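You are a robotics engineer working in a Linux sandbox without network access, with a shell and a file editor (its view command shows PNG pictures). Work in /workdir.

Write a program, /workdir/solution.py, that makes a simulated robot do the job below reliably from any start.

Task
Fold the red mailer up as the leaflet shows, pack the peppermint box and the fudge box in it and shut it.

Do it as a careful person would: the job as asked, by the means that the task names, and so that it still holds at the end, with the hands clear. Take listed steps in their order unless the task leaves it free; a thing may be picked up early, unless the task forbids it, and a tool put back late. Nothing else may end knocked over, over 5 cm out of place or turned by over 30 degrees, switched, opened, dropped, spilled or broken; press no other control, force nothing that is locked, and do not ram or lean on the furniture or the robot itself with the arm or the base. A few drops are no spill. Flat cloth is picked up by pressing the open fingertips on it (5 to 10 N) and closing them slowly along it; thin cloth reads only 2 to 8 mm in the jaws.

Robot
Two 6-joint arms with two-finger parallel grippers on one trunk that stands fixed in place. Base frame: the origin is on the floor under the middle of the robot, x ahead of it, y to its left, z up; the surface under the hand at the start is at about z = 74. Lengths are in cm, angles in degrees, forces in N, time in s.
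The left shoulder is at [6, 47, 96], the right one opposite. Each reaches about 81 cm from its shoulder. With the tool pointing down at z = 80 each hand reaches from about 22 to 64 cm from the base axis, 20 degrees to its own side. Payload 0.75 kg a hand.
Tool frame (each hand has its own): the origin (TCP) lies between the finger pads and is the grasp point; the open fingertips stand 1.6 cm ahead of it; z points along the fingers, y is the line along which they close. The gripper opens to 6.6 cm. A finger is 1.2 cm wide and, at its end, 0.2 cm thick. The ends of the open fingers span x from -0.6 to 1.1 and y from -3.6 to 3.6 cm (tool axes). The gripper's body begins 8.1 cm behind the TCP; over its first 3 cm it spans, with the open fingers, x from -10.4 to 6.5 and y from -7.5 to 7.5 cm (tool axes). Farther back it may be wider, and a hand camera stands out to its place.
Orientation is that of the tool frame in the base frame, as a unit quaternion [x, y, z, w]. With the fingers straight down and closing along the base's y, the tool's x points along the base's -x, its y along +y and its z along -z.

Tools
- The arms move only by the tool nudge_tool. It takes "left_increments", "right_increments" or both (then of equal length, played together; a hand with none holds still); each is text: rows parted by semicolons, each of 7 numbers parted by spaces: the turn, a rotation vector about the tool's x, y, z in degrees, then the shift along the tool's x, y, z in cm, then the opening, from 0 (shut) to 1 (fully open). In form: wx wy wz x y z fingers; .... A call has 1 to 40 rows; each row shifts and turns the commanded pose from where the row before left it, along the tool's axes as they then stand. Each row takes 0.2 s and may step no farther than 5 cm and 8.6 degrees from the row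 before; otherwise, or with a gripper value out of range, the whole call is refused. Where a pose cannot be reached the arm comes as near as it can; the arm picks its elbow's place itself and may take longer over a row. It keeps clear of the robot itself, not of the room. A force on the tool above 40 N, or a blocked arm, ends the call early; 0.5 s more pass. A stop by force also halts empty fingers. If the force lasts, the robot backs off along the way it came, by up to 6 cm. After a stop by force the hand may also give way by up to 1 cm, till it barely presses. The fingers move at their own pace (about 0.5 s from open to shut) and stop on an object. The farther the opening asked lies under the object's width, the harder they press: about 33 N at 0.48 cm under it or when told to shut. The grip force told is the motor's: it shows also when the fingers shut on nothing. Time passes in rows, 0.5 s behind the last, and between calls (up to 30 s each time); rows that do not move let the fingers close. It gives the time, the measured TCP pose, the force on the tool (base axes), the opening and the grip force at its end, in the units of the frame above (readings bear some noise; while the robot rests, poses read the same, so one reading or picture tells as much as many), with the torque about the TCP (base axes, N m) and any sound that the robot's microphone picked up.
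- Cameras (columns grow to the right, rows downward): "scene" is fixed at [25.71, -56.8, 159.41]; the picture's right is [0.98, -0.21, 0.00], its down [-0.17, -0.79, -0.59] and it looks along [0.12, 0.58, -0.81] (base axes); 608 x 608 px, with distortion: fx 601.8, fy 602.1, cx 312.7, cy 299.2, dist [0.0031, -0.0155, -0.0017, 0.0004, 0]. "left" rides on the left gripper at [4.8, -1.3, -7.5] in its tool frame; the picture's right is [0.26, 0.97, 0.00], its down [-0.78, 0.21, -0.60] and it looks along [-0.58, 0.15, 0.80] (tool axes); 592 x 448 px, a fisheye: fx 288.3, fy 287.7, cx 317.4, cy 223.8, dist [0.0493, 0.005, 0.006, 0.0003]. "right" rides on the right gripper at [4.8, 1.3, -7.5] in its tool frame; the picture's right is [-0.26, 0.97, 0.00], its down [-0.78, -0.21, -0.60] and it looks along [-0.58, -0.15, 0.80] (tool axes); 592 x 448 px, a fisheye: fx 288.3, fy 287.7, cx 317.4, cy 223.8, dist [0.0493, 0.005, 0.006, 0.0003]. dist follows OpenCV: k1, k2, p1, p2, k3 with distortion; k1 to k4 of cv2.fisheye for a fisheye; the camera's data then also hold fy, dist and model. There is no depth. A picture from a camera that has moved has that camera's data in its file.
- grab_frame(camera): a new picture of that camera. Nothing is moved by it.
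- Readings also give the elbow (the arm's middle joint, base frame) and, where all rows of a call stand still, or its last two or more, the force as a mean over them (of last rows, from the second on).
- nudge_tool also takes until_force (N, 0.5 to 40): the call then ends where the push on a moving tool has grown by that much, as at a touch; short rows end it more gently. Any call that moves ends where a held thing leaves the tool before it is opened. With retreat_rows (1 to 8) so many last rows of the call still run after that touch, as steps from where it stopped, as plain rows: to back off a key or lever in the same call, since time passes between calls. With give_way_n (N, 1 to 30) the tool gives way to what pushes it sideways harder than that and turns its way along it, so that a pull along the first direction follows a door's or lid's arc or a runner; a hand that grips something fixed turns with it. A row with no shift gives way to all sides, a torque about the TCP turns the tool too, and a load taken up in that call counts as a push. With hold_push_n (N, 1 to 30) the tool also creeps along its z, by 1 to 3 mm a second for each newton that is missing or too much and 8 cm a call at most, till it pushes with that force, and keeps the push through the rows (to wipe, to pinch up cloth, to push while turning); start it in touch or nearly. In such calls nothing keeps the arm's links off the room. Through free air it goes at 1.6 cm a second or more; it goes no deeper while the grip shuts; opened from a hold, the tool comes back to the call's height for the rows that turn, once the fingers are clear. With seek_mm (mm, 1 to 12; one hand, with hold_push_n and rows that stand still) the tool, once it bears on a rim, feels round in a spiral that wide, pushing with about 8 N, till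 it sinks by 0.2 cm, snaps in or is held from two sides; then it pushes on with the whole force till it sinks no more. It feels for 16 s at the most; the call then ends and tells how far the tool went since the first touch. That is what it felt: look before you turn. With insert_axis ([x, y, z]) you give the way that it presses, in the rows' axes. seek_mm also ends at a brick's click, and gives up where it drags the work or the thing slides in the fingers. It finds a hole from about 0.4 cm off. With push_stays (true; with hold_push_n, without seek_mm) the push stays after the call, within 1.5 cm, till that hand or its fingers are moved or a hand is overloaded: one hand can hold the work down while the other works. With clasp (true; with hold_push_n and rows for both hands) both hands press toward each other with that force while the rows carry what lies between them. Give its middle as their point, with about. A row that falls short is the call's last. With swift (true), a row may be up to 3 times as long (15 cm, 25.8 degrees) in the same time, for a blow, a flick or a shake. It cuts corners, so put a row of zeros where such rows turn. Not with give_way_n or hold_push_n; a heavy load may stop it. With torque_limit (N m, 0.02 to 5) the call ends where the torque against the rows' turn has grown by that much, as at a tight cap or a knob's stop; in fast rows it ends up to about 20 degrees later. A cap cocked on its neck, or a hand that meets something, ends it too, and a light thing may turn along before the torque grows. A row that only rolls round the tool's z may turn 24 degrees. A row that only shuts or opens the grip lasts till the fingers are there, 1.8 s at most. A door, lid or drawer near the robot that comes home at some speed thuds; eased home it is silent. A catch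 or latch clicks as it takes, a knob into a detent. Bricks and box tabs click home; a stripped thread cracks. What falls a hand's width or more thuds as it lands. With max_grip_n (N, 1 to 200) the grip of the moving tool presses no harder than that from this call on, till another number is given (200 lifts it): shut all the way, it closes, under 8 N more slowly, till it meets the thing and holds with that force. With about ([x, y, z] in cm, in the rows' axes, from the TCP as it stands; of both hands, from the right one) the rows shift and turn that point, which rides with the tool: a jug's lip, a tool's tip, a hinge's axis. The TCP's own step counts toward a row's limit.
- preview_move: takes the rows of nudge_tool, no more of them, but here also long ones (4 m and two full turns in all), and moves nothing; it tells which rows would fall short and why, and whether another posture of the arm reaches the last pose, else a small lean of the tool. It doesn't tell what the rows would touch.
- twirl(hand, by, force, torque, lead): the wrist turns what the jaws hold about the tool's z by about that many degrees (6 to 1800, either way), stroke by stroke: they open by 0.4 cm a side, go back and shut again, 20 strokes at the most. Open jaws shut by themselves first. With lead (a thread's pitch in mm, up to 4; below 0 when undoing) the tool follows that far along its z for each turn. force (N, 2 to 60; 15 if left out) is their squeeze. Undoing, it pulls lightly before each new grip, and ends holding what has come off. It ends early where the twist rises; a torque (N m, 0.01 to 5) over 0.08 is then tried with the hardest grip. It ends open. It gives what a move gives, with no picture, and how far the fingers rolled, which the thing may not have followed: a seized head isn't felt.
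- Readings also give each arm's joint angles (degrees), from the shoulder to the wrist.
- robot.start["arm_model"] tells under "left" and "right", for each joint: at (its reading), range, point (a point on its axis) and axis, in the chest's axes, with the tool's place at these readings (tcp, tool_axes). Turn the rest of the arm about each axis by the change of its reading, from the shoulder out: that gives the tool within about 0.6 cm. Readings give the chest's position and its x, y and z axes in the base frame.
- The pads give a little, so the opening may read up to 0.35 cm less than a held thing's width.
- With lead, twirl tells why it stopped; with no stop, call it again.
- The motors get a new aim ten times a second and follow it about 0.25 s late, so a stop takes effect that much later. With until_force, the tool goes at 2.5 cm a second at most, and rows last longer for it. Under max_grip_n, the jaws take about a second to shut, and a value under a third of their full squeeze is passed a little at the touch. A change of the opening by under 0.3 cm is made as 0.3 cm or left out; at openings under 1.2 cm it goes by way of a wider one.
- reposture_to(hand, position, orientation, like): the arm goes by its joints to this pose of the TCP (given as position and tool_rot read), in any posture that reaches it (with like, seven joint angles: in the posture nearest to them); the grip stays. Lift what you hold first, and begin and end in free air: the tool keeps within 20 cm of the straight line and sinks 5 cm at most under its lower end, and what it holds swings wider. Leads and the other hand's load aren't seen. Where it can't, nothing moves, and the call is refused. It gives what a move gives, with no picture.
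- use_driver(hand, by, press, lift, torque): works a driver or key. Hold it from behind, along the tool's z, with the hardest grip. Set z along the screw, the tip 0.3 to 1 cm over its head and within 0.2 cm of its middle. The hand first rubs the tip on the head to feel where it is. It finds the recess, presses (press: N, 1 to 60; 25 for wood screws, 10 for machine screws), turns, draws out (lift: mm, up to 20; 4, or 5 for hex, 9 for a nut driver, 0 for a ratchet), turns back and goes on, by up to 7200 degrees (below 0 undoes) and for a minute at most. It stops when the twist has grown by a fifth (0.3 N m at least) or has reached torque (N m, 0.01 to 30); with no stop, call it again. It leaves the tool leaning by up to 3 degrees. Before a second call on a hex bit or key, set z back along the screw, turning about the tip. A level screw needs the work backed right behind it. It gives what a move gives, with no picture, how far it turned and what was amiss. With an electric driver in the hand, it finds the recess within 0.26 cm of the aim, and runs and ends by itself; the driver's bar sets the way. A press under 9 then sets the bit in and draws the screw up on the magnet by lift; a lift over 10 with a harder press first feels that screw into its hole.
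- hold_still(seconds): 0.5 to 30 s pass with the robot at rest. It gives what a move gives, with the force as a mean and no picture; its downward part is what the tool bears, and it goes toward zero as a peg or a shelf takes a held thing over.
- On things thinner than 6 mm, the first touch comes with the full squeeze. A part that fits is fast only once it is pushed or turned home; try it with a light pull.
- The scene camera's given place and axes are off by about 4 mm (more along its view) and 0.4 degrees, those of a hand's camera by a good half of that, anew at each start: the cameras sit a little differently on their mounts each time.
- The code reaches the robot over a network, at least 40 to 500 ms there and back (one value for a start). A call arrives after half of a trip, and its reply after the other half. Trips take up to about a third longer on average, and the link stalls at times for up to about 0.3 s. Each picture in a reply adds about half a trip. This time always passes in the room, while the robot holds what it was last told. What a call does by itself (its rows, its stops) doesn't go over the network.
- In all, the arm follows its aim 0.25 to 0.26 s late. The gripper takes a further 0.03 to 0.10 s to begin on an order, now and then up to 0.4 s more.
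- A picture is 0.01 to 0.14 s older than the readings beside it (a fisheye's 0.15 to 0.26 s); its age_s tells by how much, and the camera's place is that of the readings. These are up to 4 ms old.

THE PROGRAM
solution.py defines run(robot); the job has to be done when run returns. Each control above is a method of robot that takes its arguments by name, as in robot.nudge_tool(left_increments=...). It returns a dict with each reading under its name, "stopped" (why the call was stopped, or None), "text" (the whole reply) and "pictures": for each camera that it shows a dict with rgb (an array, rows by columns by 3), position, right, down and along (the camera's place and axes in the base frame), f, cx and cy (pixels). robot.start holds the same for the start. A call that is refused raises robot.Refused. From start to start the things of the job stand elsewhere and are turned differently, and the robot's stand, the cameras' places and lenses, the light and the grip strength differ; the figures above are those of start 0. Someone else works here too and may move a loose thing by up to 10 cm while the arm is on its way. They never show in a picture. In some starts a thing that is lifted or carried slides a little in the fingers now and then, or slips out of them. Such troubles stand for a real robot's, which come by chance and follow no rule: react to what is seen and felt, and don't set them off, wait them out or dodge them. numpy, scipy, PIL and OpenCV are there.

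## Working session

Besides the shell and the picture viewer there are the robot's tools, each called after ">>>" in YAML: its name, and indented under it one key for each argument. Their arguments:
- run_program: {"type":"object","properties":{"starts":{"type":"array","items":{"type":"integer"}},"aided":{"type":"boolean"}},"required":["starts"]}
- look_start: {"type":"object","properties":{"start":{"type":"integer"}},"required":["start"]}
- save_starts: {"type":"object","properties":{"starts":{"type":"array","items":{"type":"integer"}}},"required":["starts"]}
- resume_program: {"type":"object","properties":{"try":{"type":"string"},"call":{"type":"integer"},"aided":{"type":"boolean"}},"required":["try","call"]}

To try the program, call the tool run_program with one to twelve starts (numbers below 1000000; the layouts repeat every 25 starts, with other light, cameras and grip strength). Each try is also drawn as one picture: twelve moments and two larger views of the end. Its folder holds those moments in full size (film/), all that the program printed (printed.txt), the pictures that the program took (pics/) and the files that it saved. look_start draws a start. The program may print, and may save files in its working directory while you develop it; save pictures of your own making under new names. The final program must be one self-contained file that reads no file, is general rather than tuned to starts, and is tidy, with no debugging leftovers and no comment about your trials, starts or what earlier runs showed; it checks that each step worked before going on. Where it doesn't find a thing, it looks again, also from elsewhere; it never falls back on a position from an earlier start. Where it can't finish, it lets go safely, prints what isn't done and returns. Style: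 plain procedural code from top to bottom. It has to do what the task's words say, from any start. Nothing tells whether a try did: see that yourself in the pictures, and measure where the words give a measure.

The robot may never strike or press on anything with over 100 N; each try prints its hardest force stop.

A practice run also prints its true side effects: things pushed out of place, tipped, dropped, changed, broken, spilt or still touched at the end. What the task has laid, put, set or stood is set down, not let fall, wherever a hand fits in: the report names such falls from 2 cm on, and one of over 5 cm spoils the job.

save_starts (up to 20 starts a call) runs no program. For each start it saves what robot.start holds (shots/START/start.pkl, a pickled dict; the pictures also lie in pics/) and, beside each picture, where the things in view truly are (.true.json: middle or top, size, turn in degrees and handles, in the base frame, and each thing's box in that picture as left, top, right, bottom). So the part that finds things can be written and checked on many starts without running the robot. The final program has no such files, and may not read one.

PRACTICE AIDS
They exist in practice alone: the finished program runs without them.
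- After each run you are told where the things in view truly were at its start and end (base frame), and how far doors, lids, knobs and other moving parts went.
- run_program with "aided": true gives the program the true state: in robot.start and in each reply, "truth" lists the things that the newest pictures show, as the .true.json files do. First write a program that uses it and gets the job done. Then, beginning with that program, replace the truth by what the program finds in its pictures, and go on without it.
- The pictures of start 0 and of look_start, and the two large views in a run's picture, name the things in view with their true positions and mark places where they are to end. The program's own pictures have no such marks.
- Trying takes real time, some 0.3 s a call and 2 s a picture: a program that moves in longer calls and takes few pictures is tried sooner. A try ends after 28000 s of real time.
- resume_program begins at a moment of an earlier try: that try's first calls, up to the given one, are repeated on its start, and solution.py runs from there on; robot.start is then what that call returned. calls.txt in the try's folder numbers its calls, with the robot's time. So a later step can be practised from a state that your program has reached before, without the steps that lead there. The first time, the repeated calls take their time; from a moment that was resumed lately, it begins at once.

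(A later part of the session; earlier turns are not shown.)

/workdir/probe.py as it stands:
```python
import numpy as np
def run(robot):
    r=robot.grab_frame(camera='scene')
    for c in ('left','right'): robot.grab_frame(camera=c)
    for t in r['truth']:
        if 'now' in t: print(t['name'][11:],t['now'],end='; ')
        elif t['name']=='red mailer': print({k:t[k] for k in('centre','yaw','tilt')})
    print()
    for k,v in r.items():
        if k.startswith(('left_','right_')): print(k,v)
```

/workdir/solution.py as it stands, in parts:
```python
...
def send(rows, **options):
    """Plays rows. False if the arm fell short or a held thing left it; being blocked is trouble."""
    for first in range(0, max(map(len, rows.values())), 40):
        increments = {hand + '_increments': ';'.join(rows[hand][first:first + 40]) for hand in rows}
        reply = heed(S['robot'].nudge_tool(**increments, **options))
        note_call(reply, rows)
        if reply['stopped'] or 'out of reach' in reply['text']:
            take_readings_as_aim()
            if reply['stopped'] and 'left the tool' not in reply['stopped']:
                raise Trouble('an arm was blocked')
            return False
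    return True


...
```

```bash
cd /workdir && cp probe.py solution.py && tail -75 runs/082_start117/calls.txt | tr '\n' ';' | sed 's/nudge_tool/n/g' | cut -c1-2200; echo; for s in 113 117 115; do echo "# $s"; sed -n '/== pack2/,$p' runs/083_start$s/log.txt | cut -c1-210; done
```

```text
388 928.2 s n;389 936.4 s n;390 939.1 s n;391 940.0 s n;392 941.3 s n;393 947.3 s n;394 949.1 s n;395 954.5 s n;396 955.6 s n;397 956.4 s n;398 957.6 s n;399 960.1 s n;400 962.3 s n;401 964.1 s n;402 969.5 s n;403 970.5 s n;404 971.3 s n;405 972.5 s n;406 975.0 s n;407 977.2 s n;408 979.0 s n;409 984.4 s n;410 985.8 s n;411 986.6 s n;412 988.2 s n;413 990.6 s n;414 992.6 s n;415 994.5 s n;416 999.9 s n;417 1001.0 s n;418 1001.8 s n;419 1004.8 s n;420 1006.2 s n;421 1009.3 s n;422 1010.7 s n;423 1015.4 s n;424 1016.5 s hold_still;425 1016.6 s grab_frame;426 1016.8 s grab_frame;427 1023.2 s n;428 1024.0 s n;429 1025.1 s hold_still;430 1025.2 s grab_frame;431 1031.5 s n;432 1033.5 s n;433 1034.3 s n;434 1035.7 s n;435 1037.7 s n;436 1038.9 s n;437 1040.9 s n;438 1047.2 s n;439 1048.3 s hold_still;440 1048.3 s grab_frame;441 1054.0 s n;442 1055.1 s hold_still;443 1055.2 s grab_frame;444 1055.4 s grab_frame;445 1065.2 s n;446 1066.0 s n;447 1069.2 s n;448 1070.7 s n;449 1072.0 s n;450 1081.2 s n;451 1083.0 s n;452 1089.2 s n;453 1093.2 s n;454 1123.8 s hold_still;455 1125.2 s n;456 1126.4 s n;457 1129.8 s n;458 1134.1 s n;459 1135.2 s hold_still;460 1135.3 s grab_frame;461 1135.5 s grab_frame;462 1142.1 s n;

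# 113
== pack2 done, call 494, t=981 M(-0.8,-0.4,0.1,y-1,t0) p(1.7,-0.8,1.1,y89,t0) f(0.8,-0.3,2.9,y89,t0) F=89 |l -11.3,35.1,20.2 e-0.0,0.1,0.2 f12 |r -10.7,-35.2,20.4 e0.0,-0.3,0.4 f12 
pinched M(-0.8,-0.2,0.1,y-1,t0) B=89 F=89 L=-1 |l -11.4,35.2,20.2 e-0.2,0.1,0.2 f6 |r -1.2,-9.3,4.1 e0.0,0.2,0.1 f10 w0.87 
front pushed M(0.0,-0.5,0.1,y-4,t0) B=90 F=91 L=-1 |l -8.6,3.3,4.7 e-0.2,-0.2,0.2 f19 |r -0.8,-9.5,4.1 e0.4,-0.0,0.1 f7 w0.87 
fit 0.61 [39.4  0.  -1.7] M(-0.4,-0.7,y-2) F=90/91 B=88/90
pinched M(-0.4,-0.6,0.1,y-2,t0) B=90 F=91 |l 6.3,6.2,20.6 e0.1,-0.2,0.1 f6 w0.21 |r -0.9,-9.7,4.1 e0.4,0.0,0.1 f6 w0.87 
turned M(-0.3,-0.6,0.2,y-2,t0) B=89 F=91 T=123 |l 3.9,6.2,16.3 e0.3,-0.2,0.4 f15 w0.21 |r -0.9,-9.7,4.1 e0.4,0.0,0.1 f6 w0.87 
fit 0.90 [39.9 -0.4 -3.5] M(-0.7,-0.3,y-1) F=90/91 B=88/90 L=2/1 T=63/65
== flap done, call 525, t=1059 M(-0.7,-0.3,0.1,y-1,t0) B=90 F=91 T=65 |l -1.6,14.8,20.3 e-0.5,-0.2,0.1 f12 |r -1.2,-9.3,4.0 e0.4,0.0,0.0 f5 w0.87 
pinched M(-0.8,-0.3,0.2,y-2,t0) B=90 F=90 T=65 |l -1.7,14.9,20.5 e-0.6,-0.1,0.3 f10 |r 5.5,-6.9,11.7 e-0.2,-0.1,-0.2 f7 w0.21 
swept M(-1.1,-2.9,0.3,y8,t1) B=90 F=90 T=65 lw=25 rw=6 |l 7.1,8.1,11.9 e1.6,2.5,-0.0 f33 |r 7.0,-8.3,11.8 e1.2,-1.5,-0.1 f17 w0.45 
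clamped M(-1.5,-1.0,0.2,y4,t1) B=90 F=90 T=65 lw=14 rw=1 |l 6.0,5.6,11.9 e0.5,0.4,0.0 f13 |r 5.5,-7.0,11.9 e-0.3,-0.2,-0.0 f7 w0.27 
RETRY wing
swept M(-0.8,-1.0,0.4,y-1,t2) B=90 F=90 T=65 lw=146 rw=2 |l 5.7,5.8,12.0 e0.1,0.2,0.1 f15 |r 5.9,-7.1,12.2 e0.1,-0.3,0.3 f7 w0.21 
clamped M(-0.4,-0.8,0.5,y-3,t2) B=90 F=90 T=65 lw=172 rw=2 |l 5.6,5.1,12.0 e0.1,-0.1,0.1 f12 w0.78 |r 5.9,-7.1,12.3 e0.1,-0.3,0.4 f6 w0.21 
swept M(-0.4,-0.6,0.1,y-2,t0) B=90 F=90 T=65 lw=172 rw=138 |l 5.6,5.1,11.8 e0.1,-0.1,-0.1 f5 w0.78 |r 5.5,-5.7,11.8 e-0.0,-0.1,-0.1 f17 
clamped M(-0.4,-0.7,0.1,y-2,t0) B=90 F=90 T=65 lw=172 rw=172 |l 5.5,5.0,11.8 e-0.0,-0.2,-0.1 f4 w0.75 |r 5.8,-5.2,11.8 e0.3,-0.0,-0.1 f13 w0.81 
== wings done, call 565, t=1138 M(-0.3,-0.7,0.1,y-2,t0) B=90 F=90 L=-1 T=65 lw=103 rw=101 |l 5.4,18.7,15.5 e-0.0,0.2,-0.4 f12 |r 5.4,-18.4,16.0 e-0.0,0.1,0.1 f15 
fit 0.78 [40.5 -0.7 -4.3] M(-0.9,-0.4,y-1) F=90/nan B=90/nan L=-4/-1 T=68/nan
lid seen -4 M(-0.9,-0.4,0.1,y-1,t0) p(1.6,-0.8,1.1,y87,t0) f(0.6,-0.1,2.9,y88,t0) L=-1 lw=103 rw=101 |l -2.1,17.3,8.6 e-0.3,0.0,-0.4 f5 |r -1.3,-16.7,9.0 e0.1,0.1,0.0 f6 
fit 0.74 [40.3 -0.6 -3.6] M(-0.7,-0.6,y-1) F=90/90 B=90/90 L=-4/-1 T=68/65
pinched M(-0.5,-0.8,0.1,y-0,t0) p(1.8,-1.0,1.1,y88,t0) f(0.8,-0.4,2.9,y88,t0) B=90 F=90 L=-1 T=65 lw=103 |l -0.9,9.4,4.2 e0.3,-0.1,0.2 f13 w0.87 |r -10.0,-35.3,20.4 e0.1,-0.2,0.4 f8 
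fit 0.85 [37.6  0.   1.7] M(-0.7,-0.4,y-2) F=90/90 B=90/90 L=-1/-1 T=68/65
fit 0.79 [37.7 -0.   1.1] M(-0.8,-0.3,y-1) F=90/nan B=90/nan L=-5/nan T=68/nan
squeezed M(-0.8,-0.2,0.1,y-1,t0) p(1.5,-0.6,1.1,y87,t0) f(0.7,0.0,2.9,y87,t0) B=91 L=10 T=115 lw=103 rw=101 |l 2.4,1.4,15.6 e-0.2,-0.1,0.2 f1 w3.45 |r -0.4,-16.7,9.1 e0.4,0.2,0.1 f5 
swung M(-0.4,0.3,0.1,y-2,t0) f(1.0,0.5,2.9,y86,t0) B=91 F=90 L=77 T=115 lw=103 rw=101 |l -3.8,1.7,7.9 e-0.3,0.2,-0.6 f6 w2.85 |r -0.4,-16.7,9.0 e0.4,0.2,0.0 f3 
opened M(-0.5,0.2,0.1,y-1,t0) f(0.9,0.5,2.9,y88,t0) F=89 L=75 T=101 lw=103 rw=101 |l -5.1,1.6,8.7 e0.3,-0.1,0.3 f12 |r -0.4,-16.7,9.0 e0.4,0.2,-0.0 f3 
pressed M(-0.5,0.2,0.1,y-1,t0) f(0.9,0.5,2.9,y87,t0) F=89 L=92 T=88 lw=103 rw=101 |l -5.3,2.0,6.4 e0.1,0.3,0.3 f18 |r -0.4,-16.7,9.0 e0.4,0.2,-0.0 f3 
fit 0.90 [37.9  0.4  1.4]  F=90/89 B=90/91 L=92/92 T=90/88
lid seen 92 M(-0.8,-0.2,0.1,y-1,t0) B=91 F=89 L=92 T=88 lw=103 rw=101 |l -1.2,16.6,9.0 e-0.0,0.0,0.0 f5 w6.36 |r -1.2,-17.3,9.3 e0.1,0.1,0.3 f15 
== shut done, call 613, t=1267 M(-0.8,-0.2,0.1,y-1,t0) B=91 F=89 L=92 T=88 lw=103 rw=101 |l -1.3,16.7,8.9 e-0.1,0.1,-0.1 f4 w6.36 |r -1.3,-17.3,9.3 e0.1,0.1,0.3 f12 
# 117
== pack2 done, call 472, t=898 M(0.2,-0.3,0.1,y0,t0) p(2.8,-0.9,1.1,y89,t0) f(1.7,-0.1,2.9,y93,t0) F=89 |l -11.2,35.2,19.8 e-0.2,0.1,-0.2 f8 |r -11.0,-35.3,20.9 e-0.2,-0.4,0.9 f10 
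pinched M(0.3,0.1,0.1,y-1,t0) B=90 F=89 |l -11.3,35.2,19.8 e-0.3,0.1,-0.2 f9 |r -1.3,-9.2,4.4 e-0.1,0.3,0.4 f17 w0.86 
front pushed M(0.8,0.1,0.1,y-3,t0) B=90 F=91 |l -8.8,3.3,4.4 e-0.4,-0.2,-0.1 f17 |r -1.1,-9.2,4.4 e0.1,0.3,0.4 f11 w0.89 
fit 0.83 [39.5  0.4 -2.5] M(0.2,-0.4,y-1) F=90/91 B=86/90 L=6/-0 T=-7/0
pinched M(0.2,-0.4,0.1,y-1,t0) B=89 F=91 L=-6 T=-3 |l 7.5,6.4,20.4 e0.1,-0.0,-0.0 f13 w0.20 |r -1.3,-9.8,4.4 e0.1,0.3,0.4 f9 w0.89 
turned M(0.2,-0.4,0.1,y-1,t0) B=88 F=91 L=-3 T=126 |l 4.2,6.3,15.9 e-0.1,-0.1,-0.1 f13 w0.20 |r -1.3,-9.7,4.4 e0.1,0.3,0.4 f8 w0.89 
fit 0.85 [39.6  0.4 -2.2] M(0.2,-0.4,y-1) F=90/91 B=86/89 L=6/-0 T=64/70
== flap done, call 503, t=973 M(0.2,-0.4,0.1,y-1,t0) B=89 F=90 T=70 |l 0.2,14.9,19.8 e-0.5,0.4,-0.6 f12 |r -1.4,-9.7,4.4 e0.1,0.4,0.4 f8 w0.89 
pinched M(0.4,-0.4,0.1,y0,t0) B=89 F=90 T=70 |l 0.2,15.0,20.0 e-0.5,0.5,-0.5 f7 |r 6.0,-6.9,11.7 e0.1,-0.1,-0.2 f8 w0.20 
swept M(0.3,-0.4,0.1,y1,t0) B=90 T=70 lw=143 |l 5.6,5.6,11.6 e0.0,-0.0,-0.3 f14 |r 5.9,-6.8,11.7 e0.1,0.0,-0.2 f5 w0.20 
clamped M(0.5,-0.3,0.1,y0,t0) B=90 T=70 lw=172 |l 5.5,5.0,11.5 e-0.1,-0.2,-0.4 f3 w0.79 |r 5.9,-6.8,11.7 e0.1,0.0,-0.2 f4 w0.20 
swept M(0.5,-0.3,0.1,y0,t0) B=90 T=70 lw=172 rw=142 |l 5.6,5.0,11.5 e-0.0,-0.2,-0.4 f3 w0.79 |r 5.9,-5.7,11.5 e0.3,-0.1,-0.4 f16 
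clamped M(0.6,-0.4,0.1,y1,t0) B=90 T=70 lw=172 rw=172 |l 5.6,5.0,11.5 e0.0,-0.2,-0.4 f3 w0.76 |r 6.0,-5.2,11.5 e0.3,0.0,-0.4 f10 w0.79 
== wings done, call 534, t=1034 M(1.3,-0.2,0.1,y0,t0) L=-1 T=70 lw=103 rw=100 |l 5.4,18.3,15.3 e-0.1,-0.2,-0.6 f11 |r 5.4,-18.7,16.1 e-0.1,-0.2,0.2 f13 
fit 0.79 [40.7  0.3 -1.2] M(0.2,-0.1,y-1) F=90/90 B=90/90 L=-4/-1 T=68/nan
lid seen -4 M(0.2,-0.1,0.1,y-1,t0) p(2.8,-0.9,1.1,y89,t0) f(1.7,-0.0,2.9,y93,t0) B=90 F=90 L=-1 lw=103 rw=100 |l -1.9,17.4,8.6 e-0.1,0.2,-0.4 f4 |r -2.3,-16.9,8.8 e0.1,-0.0,-0.2 f6 
fit 0.77 [41.   0.5  0.1] M(-0.1,-0.3,y-2) F=90/90 B=90/90 T=68/70
pinched M(0.0,-0.5,0.2,y-2,t0) p(2.5,-1.3,1.2,y88,t0) f(1.4,-0.5,2.9,y92,t0) B=90 F=90 L=-1 T=70 lw=103 |l -1.4,9.4,3.7 e-0.2,-0.1,-0.3 f5 w0.86 |r -13.4,-35.7,20.5 e-0.3,-0.3,0.5 f8 
fit 0.76 [37.2  0.3  3.2] M(0.1,-0.4,y-1) F=90/89 B=90/90 L=-1/-1 T=68/70
fit 0.68 [37.  -0.   2.2] M(0.3,-0.1,y-0) F=90/nan B=90/nan L=-3/nan T=68/nan
ODD 561 {'stopped in row 4 (left hand)': 'the held thing left the tool; the commanded pose is now the measured one'}
squeezed M(-0.0,-0.1,0.1,y-0,t0) p(2.6,-0.8,1.1,y90,t0) f(1.5,0.1,2.9,y94,t0) B=91 L=5 T=115 lw=103 rw=100 |l 2.9,1.2,15.7 e0.3,-0.3,0.3 f15 w3.46 |r 0.1,-16.6,9.3 e0.0,0.0,-0.0 f1 
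swung M(1.4,-0.3,0.1,y-0,t0) f(2.7,-0.3,2.9,y93,t0) F=90 L=73 T=115 lw=103 rw=100 |l -3.7,0.7,9.1 e-0.1,-0.8,0.7 f5 w1.45 |r 0.1,-16.6,9.3 e-0.0,-0.0,-0.0 f1 
opened M(1.4,-0.3,0.1,y-0,t0) f(2.7,-0.3,2.9,y93,t0) F=89 L=68 T=104 lw=103 rw=100 |l -5.3,0.0,10.2 e0.4,-0.7,1.0 f13 |r 0.1,-16.6,9.3 e-0.0,0.0,-0.0 f1 
pressed M(1.4,-0.3,0.1,y-1,t0) f(2.7,-0.3,2.9,y93,t0) F=89 L=90 T=90 lw=103 rw=100 |l -5.6,0.4,6.4 e0.1,-0.3,0.4 f7 |r 0.1,-16.6,9.3 e-0.0,0.0,-0.0 f1 
fit 0.79 [38.2 -0.3  1.9] M(0.2,-0.0,y0) F=90/89 B=90/91 L=94/91 T=90/88
lid seen 94 M(0.2,-0.0,0.1,y0,t0) B=91 F=89 L=91 T=88 lw=103 |l -1.4,16.8,10.0 e0.9,-0.5,1.0 f6 |r -2.6,-16.4,9.0 e-0.5,0.3,-0.0 f13 
== shut done, call 582, t=1162 M(0.2,-0.0,0.1,y0,t0) B=91 F=89 L=91 T=88 lw=103 |l -1.4,16.8,10.0 e0.8,-0.5,1.0 f5 |r -2.7,-16.5,9.0 e-0.6,0.2,0.0 f10 
# 115
== pack2 done, call 534, t=1009 M(-0.6,0.0,0.1,y0,t0) p(2.1,0.0,1.1,y-90,t0) f(0.8,0.4,2.9,y89,t0) F=90 |l -11.2,35.1,20.3 e0.3,0.1,0.3 f11 |r -11.5,-34.9,20.4 e-0.2,0.1,0.4 f12 
pinched M(-0.6,-0.1,0.1,y0,t0) B=89 F=90 L=-2 |l -11.3,35.2,20.2 e0.1,0.2,0.2 f7 |r -1.1,-9.6,3.8 e0.1,-0.1,-0.2 f7 w0.87 
front pushed M(-0.0,-0.4,0.1,y-3,t0) B=89 F=91 L=-1 |l -9.0,3.4,4.6 e-0.6,-0.1,0.1 f20 |r -1.0,-9.8,3.8 e0.2,-0.3,-0.2 f5 w0.87 
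fit 0.92 [40.1 -0.3 -0.8] M(-0.7,-0.1,y-2) F=90/91 B=90/89 T=-2/0
pinched M(-0.7,-0.1,0.1,y-2,t0) B=89 F=91 L=-2 |l 6.1,6.2,20.6 e0.1,-0.2,0.1 f4 w0.22 |r -1.5,-9.6,3.8 e0.2,-0.3,-0.2 f4 w0.87 
turned M(-0.6,-0.2,0.3,y-2,t1) B=89 F=91 L=1 T=122 |l 3.1,6.0,16.2 e-0.2,-0.4,0.4 f16 w0.22 |r -1.4,-9.6,3.7 e0.3,-0.4,-0.3 f6 w0.87 
fit 0.94 [40.  -0.6 -2.4] M(-0.5,0.0,y-1) F=90/90 B=90/90 L=2/0 T=63/67
== flap done, call 565, t=1083 M(-0.5,0.0,0.1,y-1,t0) B=90 F=90 T=67 |l -1.2,14.3,20.9 e-0.3,-0.5,0.8 f11 |r -1.2,-9.5,3.8 e0.3,-0.4,-0.2 f5 w0.87 
pinched M(-0.5,-0.1,0.1,y-1,t0) B=90 F=90 T=67 |l -1.3,14.4,21.1 e-0.4,-0.4,1.0 f7 |r 5.6,-6.7,12.0 e0.1,0.1,0.1 f15 w0.20 
swept M(-0.7,-0.5,0.2,y0,t0) B=90 F=90 T=67 lw=142 |l 5.4,5.9,11.9 e0.1,0.3,0.0 f18 |r 5.6,-7.0,12.0 e-0.0,-0.2,0.1 f9 w0.22 
clamped M(-0.4,-0.3,0.2,y-1,t0) B=90 F=90 T=67 lw=172 |l 5.2,5.2,12.0 e-0.1,-0.0,0.1 f16 w0.73 |r 5.6,-7.0,12.1 e0.0,-0.2,0.2 f8 w0.20 
swept M(-0.3,-0.3,0.1,y-1,t0) B=90 F=90 T=67 lw=172 rw=138 |l 5.4,5.2,11.9 e0.1,0.0,0.0 f7 w0.73 |r 5.2,-5.7,12.0 e-0.2,-0.1,0.1 f15 
clamped M(-0.4,-0.5,0.1,y-1,t0) B=90 F=90 T=67 lw=172 rw=172 |l 5.3,5.0,11.9 e-0.0,-0.2,0.0 f5 w0.73 |r 5.4,-5.1,11.9 e0.1,0.1,0.0 f14 w0.81 
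== wings done, call 596, t=1142 M(-0.0,-0.6,0.1,y0,t0) B=90 F=90 L=-1 T=67 lw=103 rw=100 |l 5.2,18.6,15.8 e-0.1,0.1,-0.1 f11 |r 5.3,-18.7,16.2 e0.0,-0.2,0.3 f14 
fit 0.77 [40.5 -1.1 -2.5] M(-0.5,0.0,y0) F=90/90 B=90/90 L=-3/-1 T=68/67
lid seen -3 M(-0.5,0.0,0.1,y0,t0) f(1.0,0.5,2.9,y90,t0) B=90 F=90 L=-1 T=67 lw=103 rw=100 |l -1.7,17.5,9.0 e-0.1,-0.0,0.0 f7 |r -1.4,-16.4,9.4 e0.1,0.1,0.4 f6 
fit 0.87 [40.6 -1.  -0.6] M(-0.6,-0.1,y-1) F=90/90 B=90/90 L=-1/-1 T=68/67
pinched M(-0.6,-0.3,0.2,y-1,t0) f(1.0,0.1,2.9,y90,t0) B=90 F=90 L=-1 T=67 lw=103 |l -0.8,9.3,4.2 e0.4,-0.2,0.2 f17 w0.87 |r -12.3,-34.2,20.4 e-0.1,-0.0,0.4 f8 
fit 0.81 [37.7  0.3  1.4] M(-0.6,-0.1,y-1) F=90/90 B=90/90 L=-1/-1 T=68/67
fit 0.83 [37.6  0.2 -0.1] M(-0.5,0.0,y0) F=90/90 B=90/90 L=-4/-1 T=68/nan
squeezed M(-0.5,0.0,0.1,y0,t0) f(1.1,0.5,2.9,y90,t0) B=91 F=90 L=9 T=115 lw=103 rw=100 |l 2.4,1.5,15.4 e-0.2,0.0,-0.0 f20 w3.81 |r -0.5,-16.9,8.8 e0.0,0.0,-0.2 f5 
swung M(1.3,0.3,0.1,y-3,t0) f(2.6,0.8,2.9,y88,t0) B=91 F=90 L=84 T=95 lw=103 rw=100 |l -4.1,1.8,7.7 e-0.5,0.3,-0.8 f6 w1.01 |r -0.5,-16.8,8.7 e0.0,0.0,-0.3 f4 
opened M(1.4,0.3,0.1,y-3,t0) f(2.7,0.7,2.9,y88,t0) B=91 F=90 L=85 T=94 lw=103 rw=100 |l -5.9,1.6,7.8 e0.4,-0.1,0.2 f14 |r -0.5,-16.8,8.7 e0.0,0.0,-0.3 f2 
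pressed M(1.4,0.3,0.1,y-3,t0) f(2.7,0.7,2.9,y88,t0) F=89 L=92 T=88 lw=103 rw=100 |l -6.1,2.1,6.2 e0.1,0.4,0.2 f17 |r -0.5,-16.8,8.7 e0.0,0.1,-0.3 f3 
fit 0.87 [39.5  0.3 -2.9]  F=90/89 B=90/nan L=93/92 T=90/88
lid seen 93 F=89 L=92 T=88 lw=103 rw=100 |l -3.9,16.7,8.8 e-0.2,0.1,-0.2 f6 |r -1.9,-17.1,9.6 e0.2,0.1,0.6 f14 
== shut done, call 644, t=1269 F=89 L=92 T=88 lw=103 rw=100 |l -4.0,16.8,8.7 e-0.3,0.1,-0.3 f5 |r -1.9,-17.1,9.6 e0.1,0.1,0.6 f11 
```

>>> resume_program:
  try: "082_start113"
  call: 427
  aided: true

```text
start 113: the program ran to its end; ended at 1032 s after 3 calls; force stops 0; side effects: post box lid is still touched; picture: runs/084_start113/film.png
truly, at the start (base frame, cm): red mailer middle [30.1, 7.6, 74.1], turned -51.0 degrees; peppermint box middle [34.8, 46.8, 74.8], turned -135.0 degrees; red mailer inside top [30.4, 7.9, 74.3], turned -51.0 degrees; fudge box middle [29.4, -29.9, 74.9], turned -11.0 degrees; red mailer left lid wing middle [36.8, 27.2, 74.1], turned to 0.0 degrees (shut 90.0, open 0.0); red mailer tuck flap middle [50.2, 23.7, 74.1], turned to -0.0 degrees (shut 90.0, open 0.0); red mailer lid middle [43.7, 18.6, 74.1], turned to -0.0 degrees (shut 90.0, open 0.0); red mailer left back ear middle [29.4, 22.4, 74.1], turned to 0.0 degrees (shut 90.0, open 0.0); red mailer back wall middle [37.0, 13.2, 74.1], turned to -0.0 degrees (shut 90.0, open 0.0); red mailer front wall middle [23.3, 2.1, 74.1], turned to 0.0 degrees (shut 90.0, open 0.0); red mailer right front ear middle [30.9, -7.1, 74.1], turned to -0.0 degrees (shut 90.0, open 0.0); red mailer left outer wall middle [22.0, 17.8, 74.1], turned to -0.0 degrees (shut 90.0, open 0.0); red mailer right lid wing middle [50.6, 10.0, 74.1],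 turned to 0.0 degrees (shut 90.0, open 0.0); red mailer left wall top middle [19.8, 20.5, 74.1], turned to 0.0 degrees (shut 90.0, open 0.0); red mailer right outer wall middle [38.3, -2.5, 74.1], turned to -0.0 degrees (shut 90.0, open 0.0); red mailer left inner wall middle [17.6, 23.2, 74.1], turned to 0.0 degrees (shut 90.0, open 0.0)
truly, at the end (base frame, cm): red mailer middle [39.1, -0.9, 74.1], turned -93.0 degrees; peppermint box middle [41.5, -1.4, 75.1], turned 87.0 degrees; red mailer inside top [39.5, -0.9, 74.3], turned -93.0 degrees; fudge box middle [40.5, -1.0, 76.9], turned 87.0 degrees; red mailer right lid wing middle [44.3, -12.2, 86.0], turned to 0.1 degrees (shut 90.0, open 0.0); red mailer left lid wing middle [45.5, 9.8, 86.0], turned to 0.3 degrees (shut 90.0, open 0.0); red mailer lid middle [44.9, -1.2, 85.9], turned to -0.0 degrees (shut 90.0, open 0.0); red mailer right wall top middle [38.6, -10.4, 80.5], turned to 87.9 degrees (shut 90.0, open 0.0); red mailer tuck flap middle [42.4, -1.1, 92.6], turned to 66.7 degrees (shut 90.0, open 0.0); red mailer right inner wall middle [38.6, -10.0, 77.4], turned to 91.4 degrees (shut 90.0, open 0.0); red mailer right outer wall middle [38.5, -10.7, 77.3], turned to 89.6 degrees (shut 90.0, open 0.0); red mailer back wall middle [44.8, -1.2, 77.3], turned to 89.3 degrees (shut 90.0, open 0.0); red mailer left wall top middle [39.6, 8.6, 80.4], turned to 93.3 degrees (shut 90.0, open 0.0); red mailer left outer wall middle [39.6, 8.9, 77.3], turned to 89.6 degrees (shut 90.0, open 0.0); red mailer left inner wall middle [39.6, 8.2, 77.3], turned to 86.1 degrees (shut 90.0, open 0.0); red mailer front wall middle [33.4, -0.6, 77.3], turned to 90.0 degrees (shut 90.0, open 0.0)
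truly, parts that move: red mailer left lid wing turns from 90 (shut) to 0 (open) degrees: 0 at the start, 0 to 0.5 on the way, 0.3 at the end; red mailer tuck flap turns from 90 (shut) to 0 (open) degrees: -0 at the start, -0.5 to 125.8 on the way, 66.7 at the end; red mailer lid turns from 90 (shut) to 0 (open) degrees: -0 at the start, -5 to 5.8 on the way, -0 at the end; red mailer left back ear turns from 90 (shut) to 0 (open) degrees: 0 at the start, 0 to 172 on the way, 89.5 at the end; red mailer back wall turns from 90 (shut) to 0 (open) degrees: -0 at the start, -0 to 89.6 on the way, 89.3 at the end; red mailer front wall turns from 90 (shut) to 0 (open) degrees: 0 at the start, 0 to 146.7 on the way, 90 at the end; red mailer right front ear turns from 90 (shut) to 0 (open) degrees: -0 at the start, -24.3 to 172 on the way, 89.5 at the end; red mailer left outer wall turns from 90 (shut) to 0 (open) degrees: -0 at the start, -0 to 90.6 on the way, 89.6 at the end
{'centre': [39.1, -0.9, 74.1], 'yaw': -93.0, 'tilt': 0}
right lid wing 0.1; left lid wing 0.3; lid -0.0; right wall top 87.9; right back ear 89.5; tuck flap 66.7; right inner wall 91.4; right outer wall 89.6; back wall 89.3; right front ear 89.5; left back ear 89.5; left wall top 93.3;
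```

>>> resume_program:
  try: "082_start113"
  call: 428
  aided: true

```text
start 113: the program ran to its end; ended at 1037 s after 3 calls; force stops 0; side effects: post box lid is still touched; post box right dust is still touched; post box left dust is still touched; picture: runs/085_start113/film.png
truly, at the start (base frame, cm): red mailer middle [30.1, 7.6, 74.1], turned -51.0 degrees; peppermint box middle [34.8, 46.8, 74.8], turned -135.0 degrees; red mailer inside top [30.4, 7.9, 74.3], turned -51.0 degrees; fudge box middle [29.4, -29.9, 74.9], turned -11.0 degrees; red mailer left lid wing middle [36.8, 27.2, 74.1], turned to 0.0 degrees (shut 90.0, open 0.0); red mailer tuck flap middle [50.2, 23.7, 74.1], turned to -0.0 degrees (shut 90.0, open 0.0); red mailer lid middle [43.7, 18.6, 74.1], turned to -0.0 degrees (shut 90.0, open 0.0); red mailer left back ear middle [29.4, 22.4, 74.1], turned to 0.0 degrees (shut 90.0, open 0.0); red mailer back wall middle [37.0, 13.2, 74.1], turned to -0.0 degrees (shut 90.0, open 0.0); red mailer front wall middle [23.3, 2.1, 74.1], turned to 0.0 degrees (shut 90.0, open 0.0); red mailer right front ear middle [30.9, -7.1, 74.1], turned to -0.0 degrees (shut 90.0, open 0.0); red mailer left outer wall middle [22.0, 17.8, 74.1], turned to -0.0 degrees (shut 90.0, open 0.0); red mailer right lid wing middle [50.6, 10.0, 74.1], turned to 0.0 degrees (shut 90.0, open 0.0); red mailer left wall top middle [19.8, 20.5, 74.1], turned to 0.0 degrees (shut 90.0, open 0.0); red mailer right outer wall middle [38.3, -2.5, 74.1], turned to -0.0 degrees (shut 90.0, open 0.0); red mailer left inner wall middle [17.6, 23.2, 74.1], turned to 0.0 degrees (shut 90.0, open 0.0)
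truly, at the end (base frame, cm): red mailer middle [37.5, -2.5, 74.2], turned -80.0 degrees; peppermint box middle [39.8, -2.3, 75.2], turned 100.0 degrees; red mailer inside top [37.9, -2.4, 74.3], turned -80.0 degrees; fudge box middle [38.8, -2.2, 76.9], turned 100.0 degrees; red mailer right lid wing middle [44.8, -12.3, 86.0], turned to 8.0 degrees (shut 90.0, open 0.0); red mailer left lid wing middle [40.6, 9.2, 86.0], turned to 14.8 degrees (shut 90.0, open 0.0); red mailer lid middle [43.1, -1.4, 85.9], turned to 0.5 degrees (shut 90.0, open 0.0); red mailer right wall top middle [39.2, -11.8, 80.5], turned to 87.9 degrees (shut 90.0, open 0.0); red mailer tuck flap middle [40.6, -1.9, 92.5], turned to 66.7 degrees (shut 90.0, open 0.0); red mailer right inner wall middle [39.1, -11.5, 77.4], turned to 91.4 degrees (shut 90.0, open 0.0); red mailer right outer wall middle [39.2, -12.2, 77.3], turned to 89.6 degrees (shut 90.0, open 0.0); red mailer left back ear middle [38.9, 7.5, 77.2], turned to 89.5 degrees (shut 90.0, open 0.0); red mailer back wall middle [43.1, -1.4, 77.3], turned to 89.3 degrees (shut 90.0, open 0.0); red mailer left wall top middle [35.8, 6.9, 80.4], turned to 93.3 degrees (shut 90.0, open 0.0); red mailer left inner wall middle [35.8, 6.5, 77.3], turned to 86.1 degrees (shut 90.0, open 0.0); red mailer left outer wall middle [35.7, 7.2, 77.3], turned to 89.6 degrees (shut 90.0, open 0.0)
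truly, parts that move: red mailer left lid wing turns from 90 (shut) to 0 (open) degrees: 0 at the start, 0 to 14.8 on the way, 14.8 at the end; red mailer tuck flap turns from 90 (shut) to 0 (open) degrees: -0 at the start, -0 to 66.7 on the way, 66.7 at the end; red mailer lid turns from 90 (shut) to 0 (open) degrees: -0 at the start, -0 to 0.5 on the way, 0.5 at the end; red mailer left back ear turns from 90 (shut) to 0 (open) degrees: 0 at the start, 0 to 89.5 on the way, 89.5 at the end; red mailer back wall turns from 90 (shut) to 0 (open) degrees: -0 at the start, -0 to 89.3 on the way, 89.3 at the end; red mailer front wall turns from 90 (shut) to 0 (open) degrees: 0 at the start, 0 to 90 on the way, 90 at the end; red mailer right front ear turns from 90 (shut) to 0 (open) degrees: -0 at the start, -0 to -0 on the way, -0 at the end; red mailer left outer wall turns from 90 (shut) to 0 (open) degrees: -0 at the start, -0 to 89.6 on the way, 89.6 at the end
{'centre': [37.5, -2.5, 74.2], 'yaw': -80.0, 'tilt': 0}
right lid wing 8.0; left lid wing 14.8; lid 0.5; right wall top 87.9; tuck flap 66.7; right inner wall 91.4; right outer wall 89.6; back wall 89.3; left wall top 93.3; left inner wall 86.1; left outer wall 89.6; front wall 90.0;
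```

```bash
cd /workdir && cat runs/084_start113/printed.txt; cat runs/085_start113/printed.txt; ls runs/084_start113/pics runs/085_start113/pics; grep -h -A1 "^swept.*lw=" runs/0[678]*/log.txt | grep "^swept" | grep -v "rw=1[0-9][0-9]" | grep "T=" | cut -c1-170 | awk '{print}' | sort -t= -k5 | head -80
```

```text
{'centre': [39.1, -0.9, 74.1], 'yaw': -93.0, 'tilt': 0}
right lid wing 0.1; left lid wing 0.3; lid -0.0; right wall top 87.9; right back ear 89.5; tuck flap 66.7; right inner wall 91.4; right outer wall 89.6; back wall 89.3; right front ear 89.5; left back ear 89.5; left wall top 93.3; 
{'centre': [37.5, -2.5, 74.2], 'yaw': -80.0, 'tilt': 0}
right lid wing 8.0; left lid wing 14.8; lid 0.5; right wall top 87.9; tuck flap 66.7; right inner wall 91.4; right outer wall 89.6; back wall 89.3; left wall top 93.3; left inner wall 86.1; left outer wall 89.6; front wall 90.0; 
runs/084_start113/pics:
481_scene.json
481_scene.png
482_left.json
482_left.png
483_right.json
483_right.png

runs/085_start113/pics:
483_scene.json
483_scene.png
484_left.json
484_left.png
485_right.json
485_right.png
swept M(-0.0,-0.4,0.2,y1,t0) B=90 T=80 lw=149 |l 6.1,5.5,12.1 e0.4,-0.1,0.2 f18 |r 5.7,-6.8,11.7 e-0.1,0.0,-0.2 f4 w0.18 
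swept M(-0.0,-0.6,0.3,y0,t1) B=90 T=72 lw=138 |l 5.5,5.6,12.0 e-0.1,-0.0,0.1 f17 |r 6.0,-6.8,12.0 e0.2,-0.0,0.1 f7 w0.17 
swept M(-0.1,0.3,0.2,y2,t0) B=90 T=67 lw=141 |l 5.5,5.7,12.2 e-0.1,0.1,0.3 f19 |r 5.8,-6.6,11.7 e-0.0,0.2,-0.2 f4 w0.18 
swept M(-0.2,-0.3,0.2,y0,t0) T=68 lw=142 |l 5.5,5.7,11.8 e-0.0,0.1,-0.1 f17 |r 5.8,-6.5,12.0 e0.1,0.3,0.1 f7 w0.19 
swept M(-0.2,-0.4,0.2,y1,t0) B=90 T=69 lw=137 |l 5.7,5.8,11.9 e0.1,0.2,-0.0 f18 |r 6.2,-6.7,12.0 e0.4,0.1,0.1 f6 w0.20 
swept M(-0.2,-0.4,0.2,y1,t0) T=69 lw=143 |l 5.9,5.7,11.6 e0.2,0.1,-0.3 f16 |r 6.0,-6.6,11.9 e0.1,0.2,-0.0 f9 w0.19 
swept M(-0.2,-0.9,0.1,y2,t0) B=90 T=67 lw=137 |l 5.6,5.8,12.0 e-0.0,0.2,0.1 f16 |r 6.1,-6.8,11.9 e0.2,0.0,0.0 f6 w0.20 
swept M(-0.2,-1.0,0.2,y-0,t0) L=-1 T=67 lw=137 |l 5.8,5.8,11.8 e0.2,0.2,-0.1 f14 |r 5.7,-7.2,11.5 e-0.2,-0.4,-0.3 f2 w0.20 
swept M(-0.2,-1.1,0.2,y1,t0) B=90 T=67 lw=137 |l 5.8,5.8,11.8 e0.2,0.2,-0.1 f16 |r 5.8,-7.0,11.7 e-0.1,-0.2,-0.2 f8 w0.20 
swept M(-0.2,0.6,0.2,y1,t0) B=90 T=79 lw=143 |l 5.7,5.6,11.9 e0.1,0.0,0.0 f17 |r 5.7,-6.8,11.9 e-0.1,0.0,-0.0 f7 w0.17 
swept M(-0.3,-0.7,0.3,y0,t1) B=90 T=69 lw=142 |l 5.4,5.5,12.0 e-0.0,-0.1,0.1 f16 |r 5.5,-6.9,12.0 e-0.2,-0.1,0.1 f8 w0.18 
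swept M(-0.3,-1.0,0.1,y1,t0) B=90 T=65 lw=135 |l 5.2,5.9,11.9 e0.1,0.3,0.0 f18 |r 5.4,-6.9,11.6 e0.0,-0.1,-0.3 f7 w0.18 
swept M(-0.4,-0.2,0.2,y1,t0) B=90 T=67 lw=143 |l 5.5,5.8,11.9 e0.2,0.2,0.0 f17 |r 5.4,-6.9,11.8 e-0.2,-0.1,-0.1 f4 w0.19 
swept M(-0.4,-0.4,0.1,y2,t0) B=90 T=66 lw=145 |l 5.8,5.7,11.9 e0.1,0.1,0.0 f15 |r 5.9,-6.6,11.7 e-0.0,0.2,-0.2 f7 w0.19 
swept M(-0.4,-0.4,0.1,y2,t0) B=90 T=68 lw=140 |l 5.2,5.7,11.9 e-0.1,0.1,0.0 f17 |r 5.7,-6.7,11.9 e0.2,0.1,-0.0 f6 w0.22 
swept M(-0.4,-0.4,0.2,y0,t0) B=89 T=67 lw=142 |l 5.8,5.6,11.9 e-0.0,-0.0,0.0 f17 |r 5.8,-6.9,11.7 e-0.2,-0.1,-0.2 f3 w0.18 
swept M(-0.4,-0.4,0.2,y2,t0) B=90 T=67 lw=146 |l 5.8,5.7,12.0 e0.1,0.1,0.2 f17 |r 5.5,-6.8,11.6 e-0.4,-0.0,-0.3 f6 w0.19 
swept M(-0.5,-0.3,0.2,y1,t0) B=90 T=65 lw=145 |l 5.5,5.7,11.7 e0.1,0.1,-0.2 f16 |r 5.5,-6.8,11.7 e-0.1,-0.0,-0.2 f6 w0.18 
swept M(-0.5,-0.6,0.2,y-0,t0) B=90 T=69 lw=145 |l 5.9,5.9,11.8 e0.0,0.3,-0.1 f15 |r 6.1,-7.1,12.0 e-0.0,-0.3,0.2 f6 w0.18 
swept M(-0.5,-0.8,0.2,y-0,t0) B=90 T=67 lw=137 |l 5.4,5.7,11.9 e-0.0,0.1,0.0 f16 |r 5.6,-6.9,11.9 e-0.0,-0.1,0.0 f6 w0.18 
swept M(-0.6,-0.0,0.2,y2,t0) B=90 T=68 lw=151 |l 5.8,5.6,12.1 e0.3,0.0,0.2 f19 |r 5.6,-6.8,11.6 e-0.2,-0.0,-0.3 f6 w0.19 
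swept M(-0.6,-0.1,0.2,y1,t0) B=90 T=66 lw=145 |l 5.5,5.9,12.0 e0.2,0.3,0.1 f17 |r 5.4,-6.9,11.7 e-0.2,-0.1,-0.2 f8 w0.19 
swept M(-0.6,-0.3,0.1,y1,t0) B=90 T=69 lw=141 |l 5.6,5.8,11.9 e-0.1,0.2,-0.0 f18 |r 5.8,-6.5,12.0 e-0.0,0.3,0.1 f4 w0.20 
swept M(-0.6,-0.4,0.2,y1,t0) T=68 lw=141 |l 5.4,5.8,12.0 e-0.0,0.2,0.1 f17 |r 5.5,-6.7,11.8 e-0.1,0.1,-0.1 f7 w0.19 
swept M(-0.6,-0.5,0.2,y-0,t0) B=90 T=78 lw=148 |l 5.8,5.6,11.8 e0.1,0.0,-0.1 f15 |r 6.0,-6.9,12.0 e0.0,-0.1,0.1 f5 w0.18 
swept M(-0.7,-0.8,0.2,y1,t0) B=90 T=79 lw=139 |l 5.5,5.7,11.9 e0.2,0.1,-0.0 f16 |r 5.5,-6.9,12.0 e-0.0,-0.1,0.1 f5 w0.18 
swept M(-0.7,-0.9,0.3,y-0,t1) B=90 T=67 lw=146 |l 5.7,5.5,12.1 e0.3,-0.1,0.2 f16 |r 5.4,-7.0,11.8 e-0.2,-0.2,-0.1 f4 w0.19 
swept M(-0.9,-0.3,0.1,y1,t0) B=90 T=67 lw=145 |l 5.4,5.4,12.1 e0.1,-0.2,0.2 f18 |r 5.5,-6.8,11.6 e-0.1,0.0,-0.3 f4 w0.20 
swept M(0.1,-0.6,0.3,y-0,t1) B=90 T=68 lw=135 |l 5.3,5.9,11.8 e0.1,0.3,-0.1 f16 |r 5.8,-6.9,12.6 e0.5,-0.1,0.7 f5 w0.18 
swept M(0.1,-0.8,0.1,y1,t0) B=90 T=66 lw=142 |l 5.5,5.7,11.8 e0.0,0.1,-0.1 f18 |r 5.6,-6.7,11.9 e-0.1,0.1,0.0 f5 w0.20 
swept M(0.1,-0.8,0.2,y1,t0) B=90 T=67 lw=140 |l 5.5,5.6,12.0 e0.1,-0.0,0.1 f15 |r 5.7,-6.7,12.0 e0.1,0.1,0.1 f4 w0.18 
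swept M(0.1,-0.8,0.2,y1,t0) B=90 T=68 lw=137 |l 5.7,5.8,11.9 e0.0,0.2,-0.0 f17 |r 6.1,-6.6,11.9 e0.1,0.2,0.0 f4 w0.19 
swept M(0.2,0.2,0.2,y1,t0) B=90 T=67 lw=140 |l 5.8,5.6,11.9 e0.2,0.0,0.0 f19 |r 6.1,-6.8,11.8 e0.2,-0.0,-0.1 f6 w0.19 
swept M(0.3,-0.4,0.1,y1,t0) B=90 T=70 lw=143 |l 5.6,5.6,11.6 e0.0,-0.0,-0.3 f14 |r 5.9,-6.8,11.7 e0.1,0.0,-0.2 f5 w0.20 
swept M(0.3,-0.5,0.2,y1,t0) T=68 lw=141 |l 5.7,5.7,11.8 e0.1,0.1,-0.1 f17 |r 5.9,-6.7,11.6 e0.1,0.1,-0.3 f10 w0.18 
swept M(0.3,-0.7,0.2,y1,t0) B=90 T=68 lw=141 |l 6.0,5.9,11.8 e0.3,0.3,-0.1 f15 |r 5.8,-7.0,11.8 e-0.1,-0.2,-0.0 f6 w0.20 
swept M(0.3,-1.2,0.2,y-1,t0) B=90 T=66 lw=140 |l 5.8,5.7,11.8 e0.2,0.1,-0.1 f16 |r 5.8,-7.1,11.7 e-0.0,-0.3,-0.2 f5 w0.18 
swept M(0.3,0.5,0.3,y1,t1) B=90 T=68 lw=142 |l 5.7,5.6,12.0 e-0.1,-0.0,0.1 f19 |r 6.4,-6.8,12.2 e0.3,0.0,0.4 f6 w0.19 
swept M(0.4,-0.5,0.2,y-0,t0) B=90 T=68 lw=137 |l 5.5,5.7,11.9 e-0.0,0.1,0.1 f14 |r 5.9,-6.6,11.9 e0.1,0.2,0.0 f11 w0.21 
swept M(0.4,-0.8,0.2,y0,t0) B=90 T=70 lw=134 |l 6.0,6.1,11.8 e0.0,0.5,-0.1 f15 |r 6.2,-7.0,12.3 e-0.0,-0.2,0.4 f5 w0.20 
swept M(0.5,-0.5,0.3,y0,t1) T=65 lw=137 |l 5.6,5.9,11.7 e0.1,0.3,-0.2 f18 |r 6.0,-6.7,12.3 e0.3,0.1,0.4 f8 w0.18 
swept M(-0.3,-0.1,0.4,y1,t1) B=90 F=90 T=65 lw=136 |l 4.8,5.8,11.8 e-0.1,0.2,-0.1 f18 |r 5.3,-6.8,12.2 e0.1,0.0,0.3 f7 w0.19 
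swept M(-0.4,-0.3,0.2,y1,t0) B=90 F=90 T=65 lw=138 |l 5.1,6.0,11.8 e-0.1,0.4,-0.1 f17 |r 5.8,-6.6,12.0 e0.3,0.2,0.1 f4 w0.20 
swept M(-0.0,-0.8,0.1,y1,t0) B=90 F=90 T=67 lw=138 |l 5.2,5.7,11.9 e0.1,0.1,0.0 f15 |r 5.5,-6.8,11.7 e0.1,0.0,-0.2 f3 w0.21 
swept M(0.1,-0.2,0.3,y1,t1) B=90 F=90 T=65 lw=138 |l 5.4,5.9,11.7 e0.2,0.3,-0.1 f17 |r 5.7,-6.6,12.5 e0.2,0.2,0.6 f6 w0.19 
swept M(-0.3,-0.7,0.1,y2,t0) B=90 F=90 T=66 lw=139 |l 5.1,5.5,11.9 e-0.0,-0.1,-0.0 f15 |r 5.6,-6.8,11.8 e0.3,0.0,-0.1 f7 w0.20 
swept M(-1.3,0.4,0.1,y3,t0) B=90 F=90 T=76 lw=139 |l 5.3,5.8,12.1 e0.3,0.2,0.2 f15 |r 5.6,-6.9,11.8 e0.3,-0.1,-0.1 f6 w0.21 
swept M(-0.4,-0.9,0.2,y1,t0) B=90 L=-1 T=68 lw=139 |l 5.8,5.8,12.1 e0.3,0.2,0.3 f17 |r 5.7,-6.7,12.0 e0.0,0.1,0.1 f4 w0.20 
swept M(0.1,-0.6,0.1,y-0,t0) p(2.8,-0.7,1.1,y-90,t0) f(1.8,-0.7,2.9,y90,t0) B=90 F=90 T=79 lw=140 |l 5.4,5.9,11.3 e-0.1,0.3,-0.5 f15 |r -1.2,-9.9,4.0 e0.1,-0.0,-0.0 f6 w0
swept M(-0.0,-0.1,0.2,y1,t0) B=90 F=90 T=68 lw=140 |l 5.6,5.9,11.7 e0.2,0.3,-0.2 f17 |r 5.7,-7.1,12.0 e0.1,-0.3,0.1 f8 w0.20 
swept M(0.3,-0.4,0.2,y0,t0) B=90 F=90 T=64 lw=141 |l 5.3,5.6,12.0 e0.1,-0.0,0.1 f15 |r 5.6,-6.8,11.9 e0.2,-0.0,0.0 f4 w0.20 
swept M(-0.3,-0.5,0.2,y-0,t0) B=90 L=-1 T=68 lw=141 |l 5.8,5.8,11.9 e0.1,0.2,0.0 f17 |r 5.8,-7.0,11.4 e-0.2,-0.2,-0.5 f7 w0.20 
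swept M(-0.7,-0.5,0.2,y0,t0) B=90 F=90 T=67 lw=142 |l 5.4,5.9,11.9 e0.1,0.3,0.0 f18 |r 5.6,-7.0,12.0 e-0.0,-0.2,0.1 f9 w0.22 
swept M(0.2,-0.3,0.2,y1,t0) B=90 F=90 T=69 lw=144 |l 5.5,5.5,11.7 e0.1,-0.1,-0.2 f15 |r 5.7,-6.6,12.0 e0.1,0.2,0.1 f6 w0.20 
swept M(-0.8,-1.0,0.4,y-1,t2) B=90 F=90 T=65 lw=146 rw=2 |l 5.7,5.8,12.0 e0.1,0.2,0.1 f15 |r 5.9,-7.1,12.2 e0.1,-0.3,0.3 f7 w0.21 
swept M(-0.2,0.3,0.2,y1,t0) B=89 F=90 T=69 lw=148 |l 5.8,5.5,11.9 e0.1,-0.1,0.0 f19 |r 6.0,-6.7,12.0 e0.1,0.1,0.1 f5 w0.20 
swept M(-1.1,-2.9,0.3,y8,t1) B=90 F=90 T=65 lw=25 rw=6 |l 7.1,8.1,11.9 e1.6,2.5,-0.0 f33 |r 7.0,-8.3,11.8 e1.2,-1.5,-0.1 f17 w0.45 
swept M(-0.7,-0.3,0.1,y-3,t0) p(1.9,-0.9,1.1,y88,t0) f(1.1,-0.7,2.9,y-92,t0) B=91 F=90 L=24 T=74 lw=102 rw=15 |l -0.9,9.6,4.2 e0.3,0.1,0.2 f8 w0.85 |r 6.5,-6.4,11.9 e1.0,
swept M(-0.5,-0.4,0.2,y-2,t0) p(2.1,-0.9,1.2,y89,t0) f(1.3,-0.7,3.0,y-91,t0) B=91 F=90 L=15 T=74 lw=102 rw=23 |l -0.9,9.6,4.2 e0.3,0.1,0.2 f9 w0.85 |r 5.9,-10.7,12.3 e1.2
swept M(-0.3,-0.2,0.1,y1,t0) p(2.4,-0.7,1.1,y91,t0) f(1.7,-0.5,2.9,y-89,t0) B=90 F=90 L=-2 T=75 lw=138 |l 5.3,5.2,12.1 e-0.1,-0.4,0.3 f15 |r -0.8,-9.5,4.0 e0.3,0.1,-0.0 f
swept M(-0.3,-0.2,0.1,y1,t0) p(2.4,-0.6,1.1,y92,t0) f(1.6,-0.4,2.9,y-88,t0) B=91 F=90 L=2 T=75 lw=86 |l 4.6,9.9,11.6 e-0.1,-0.1,-0.2 f14 |r -0.8,-9.5,4.0 e0.3,0.1,-0.0 f7
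swept M(-1.0,1.2,0.2,y-3,t1) p(1.9,1.7,1.3,y88,t1) f(0.7,0.8,3.0,y-93,t1) B=91 F=90 L=21 T=76 lw=100 rw=15 |l -1.2,10.0,4.1 e-0.0,0.6,0.1 f5 w0.87 |r 6.2,-6.1,11.8 e0.7,-
swept M(-0.8,1.0,0.3,y-2,t1) p(1.9,1.5,1.3,y88,t1) f(0.7,0.6,3.0,y-93,t1) B=91 F=90 L=14 T=76 lw=100 rw=20 |l -1.2,9.9,4.2 e0.0,0.4,0.2 f6 w0.87 |r 5.4,-10.5,11.9 e0.7,-0
swept M(-0.2,0.8,0.1,y2,t0) p(2.5,1.5,1.1,y92,t0) f(1.4,0.6,2.9,y-89,t0) B=90 F=90 L=-2 T=76 lw=144 |l 5.6,5.5,11.7 e0.1,-0.1,-0.1 f15 |r -1.0,-9.4,4.1 e0.1,0.3,0.1 f5 w0
swept M(-0.3,0.8,0.2,y2,t0) p(2.4,1.6,1.2,y93,t0) f(1.3,0.5,2.9,y-88,t0) B=91 F=90 L=4 T=76 lw=75 |l 4.2,10.5,11.4 e-0.5,0.5,-0.4 f15 |r -1.0,-9.4,4.1 e0.1,0.3,0.1 f5 w0.
swept M(-0.3,-0.3,0.4,y-4,t1) p(2.4,-0.6,1.4,y-94,t1) f(1.4,-0.5,3.2,y85,t1) B=91 F=90 L=20 T=79 lw=101 rw=15 |l -1.0,9.7,4.5 e0.2,0.2,0.5 f4 w0.89 |r 6.5,-6.3,12.2 e1.0,
swept M(-0.2,-0.6,0.6,y-3,t0) p(2.5,-0.8,1.6,y-93,t0) f(1.5,-0.7,3.3,y86,t0) B=91 F=90 L=15 T=79 lw=101 rw=22 |l -1.0,9.4,4.5 e0.2,-0.1,0.5 f5 w0.87 |r 5.7,-10.8,12.2 e1.
swept M(0.1,-0.6,0.2,y-0,t0) p(2.8,-0.7,1.2,y-90,t0) f(1.8,-0.7,3.0,y90,t0) B=91 F=90 L=8 T=79 lw=67 |l 5.2,10.4,11.8 e0.5,0.4,-0.0 f16 |r -1.2,-9.8,4.0 e0.1,-0.0,-0.0 f6
```

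```bash
cd /workdir && python3 - <<'E'
from PIL import Image
W=Image.new('RGB',(592*2,448*2))
for j,(r,a,b) in enumerate((('084','482_left','481_scene'),('085','484_left','483_scene'))):
    W.paste(Image.open(f'runs/{r}_start113/pics/{a}.png'),(0,448*j))
    W.paste(Image.open(f'runs/{r}_start113/pics/{b}.png').crop((230,210,430,361)).resize((592,448),Image.LANCZOS),(592,448*j))
W.save('/tmp/w.png')
E
```

```text
(no output)
```

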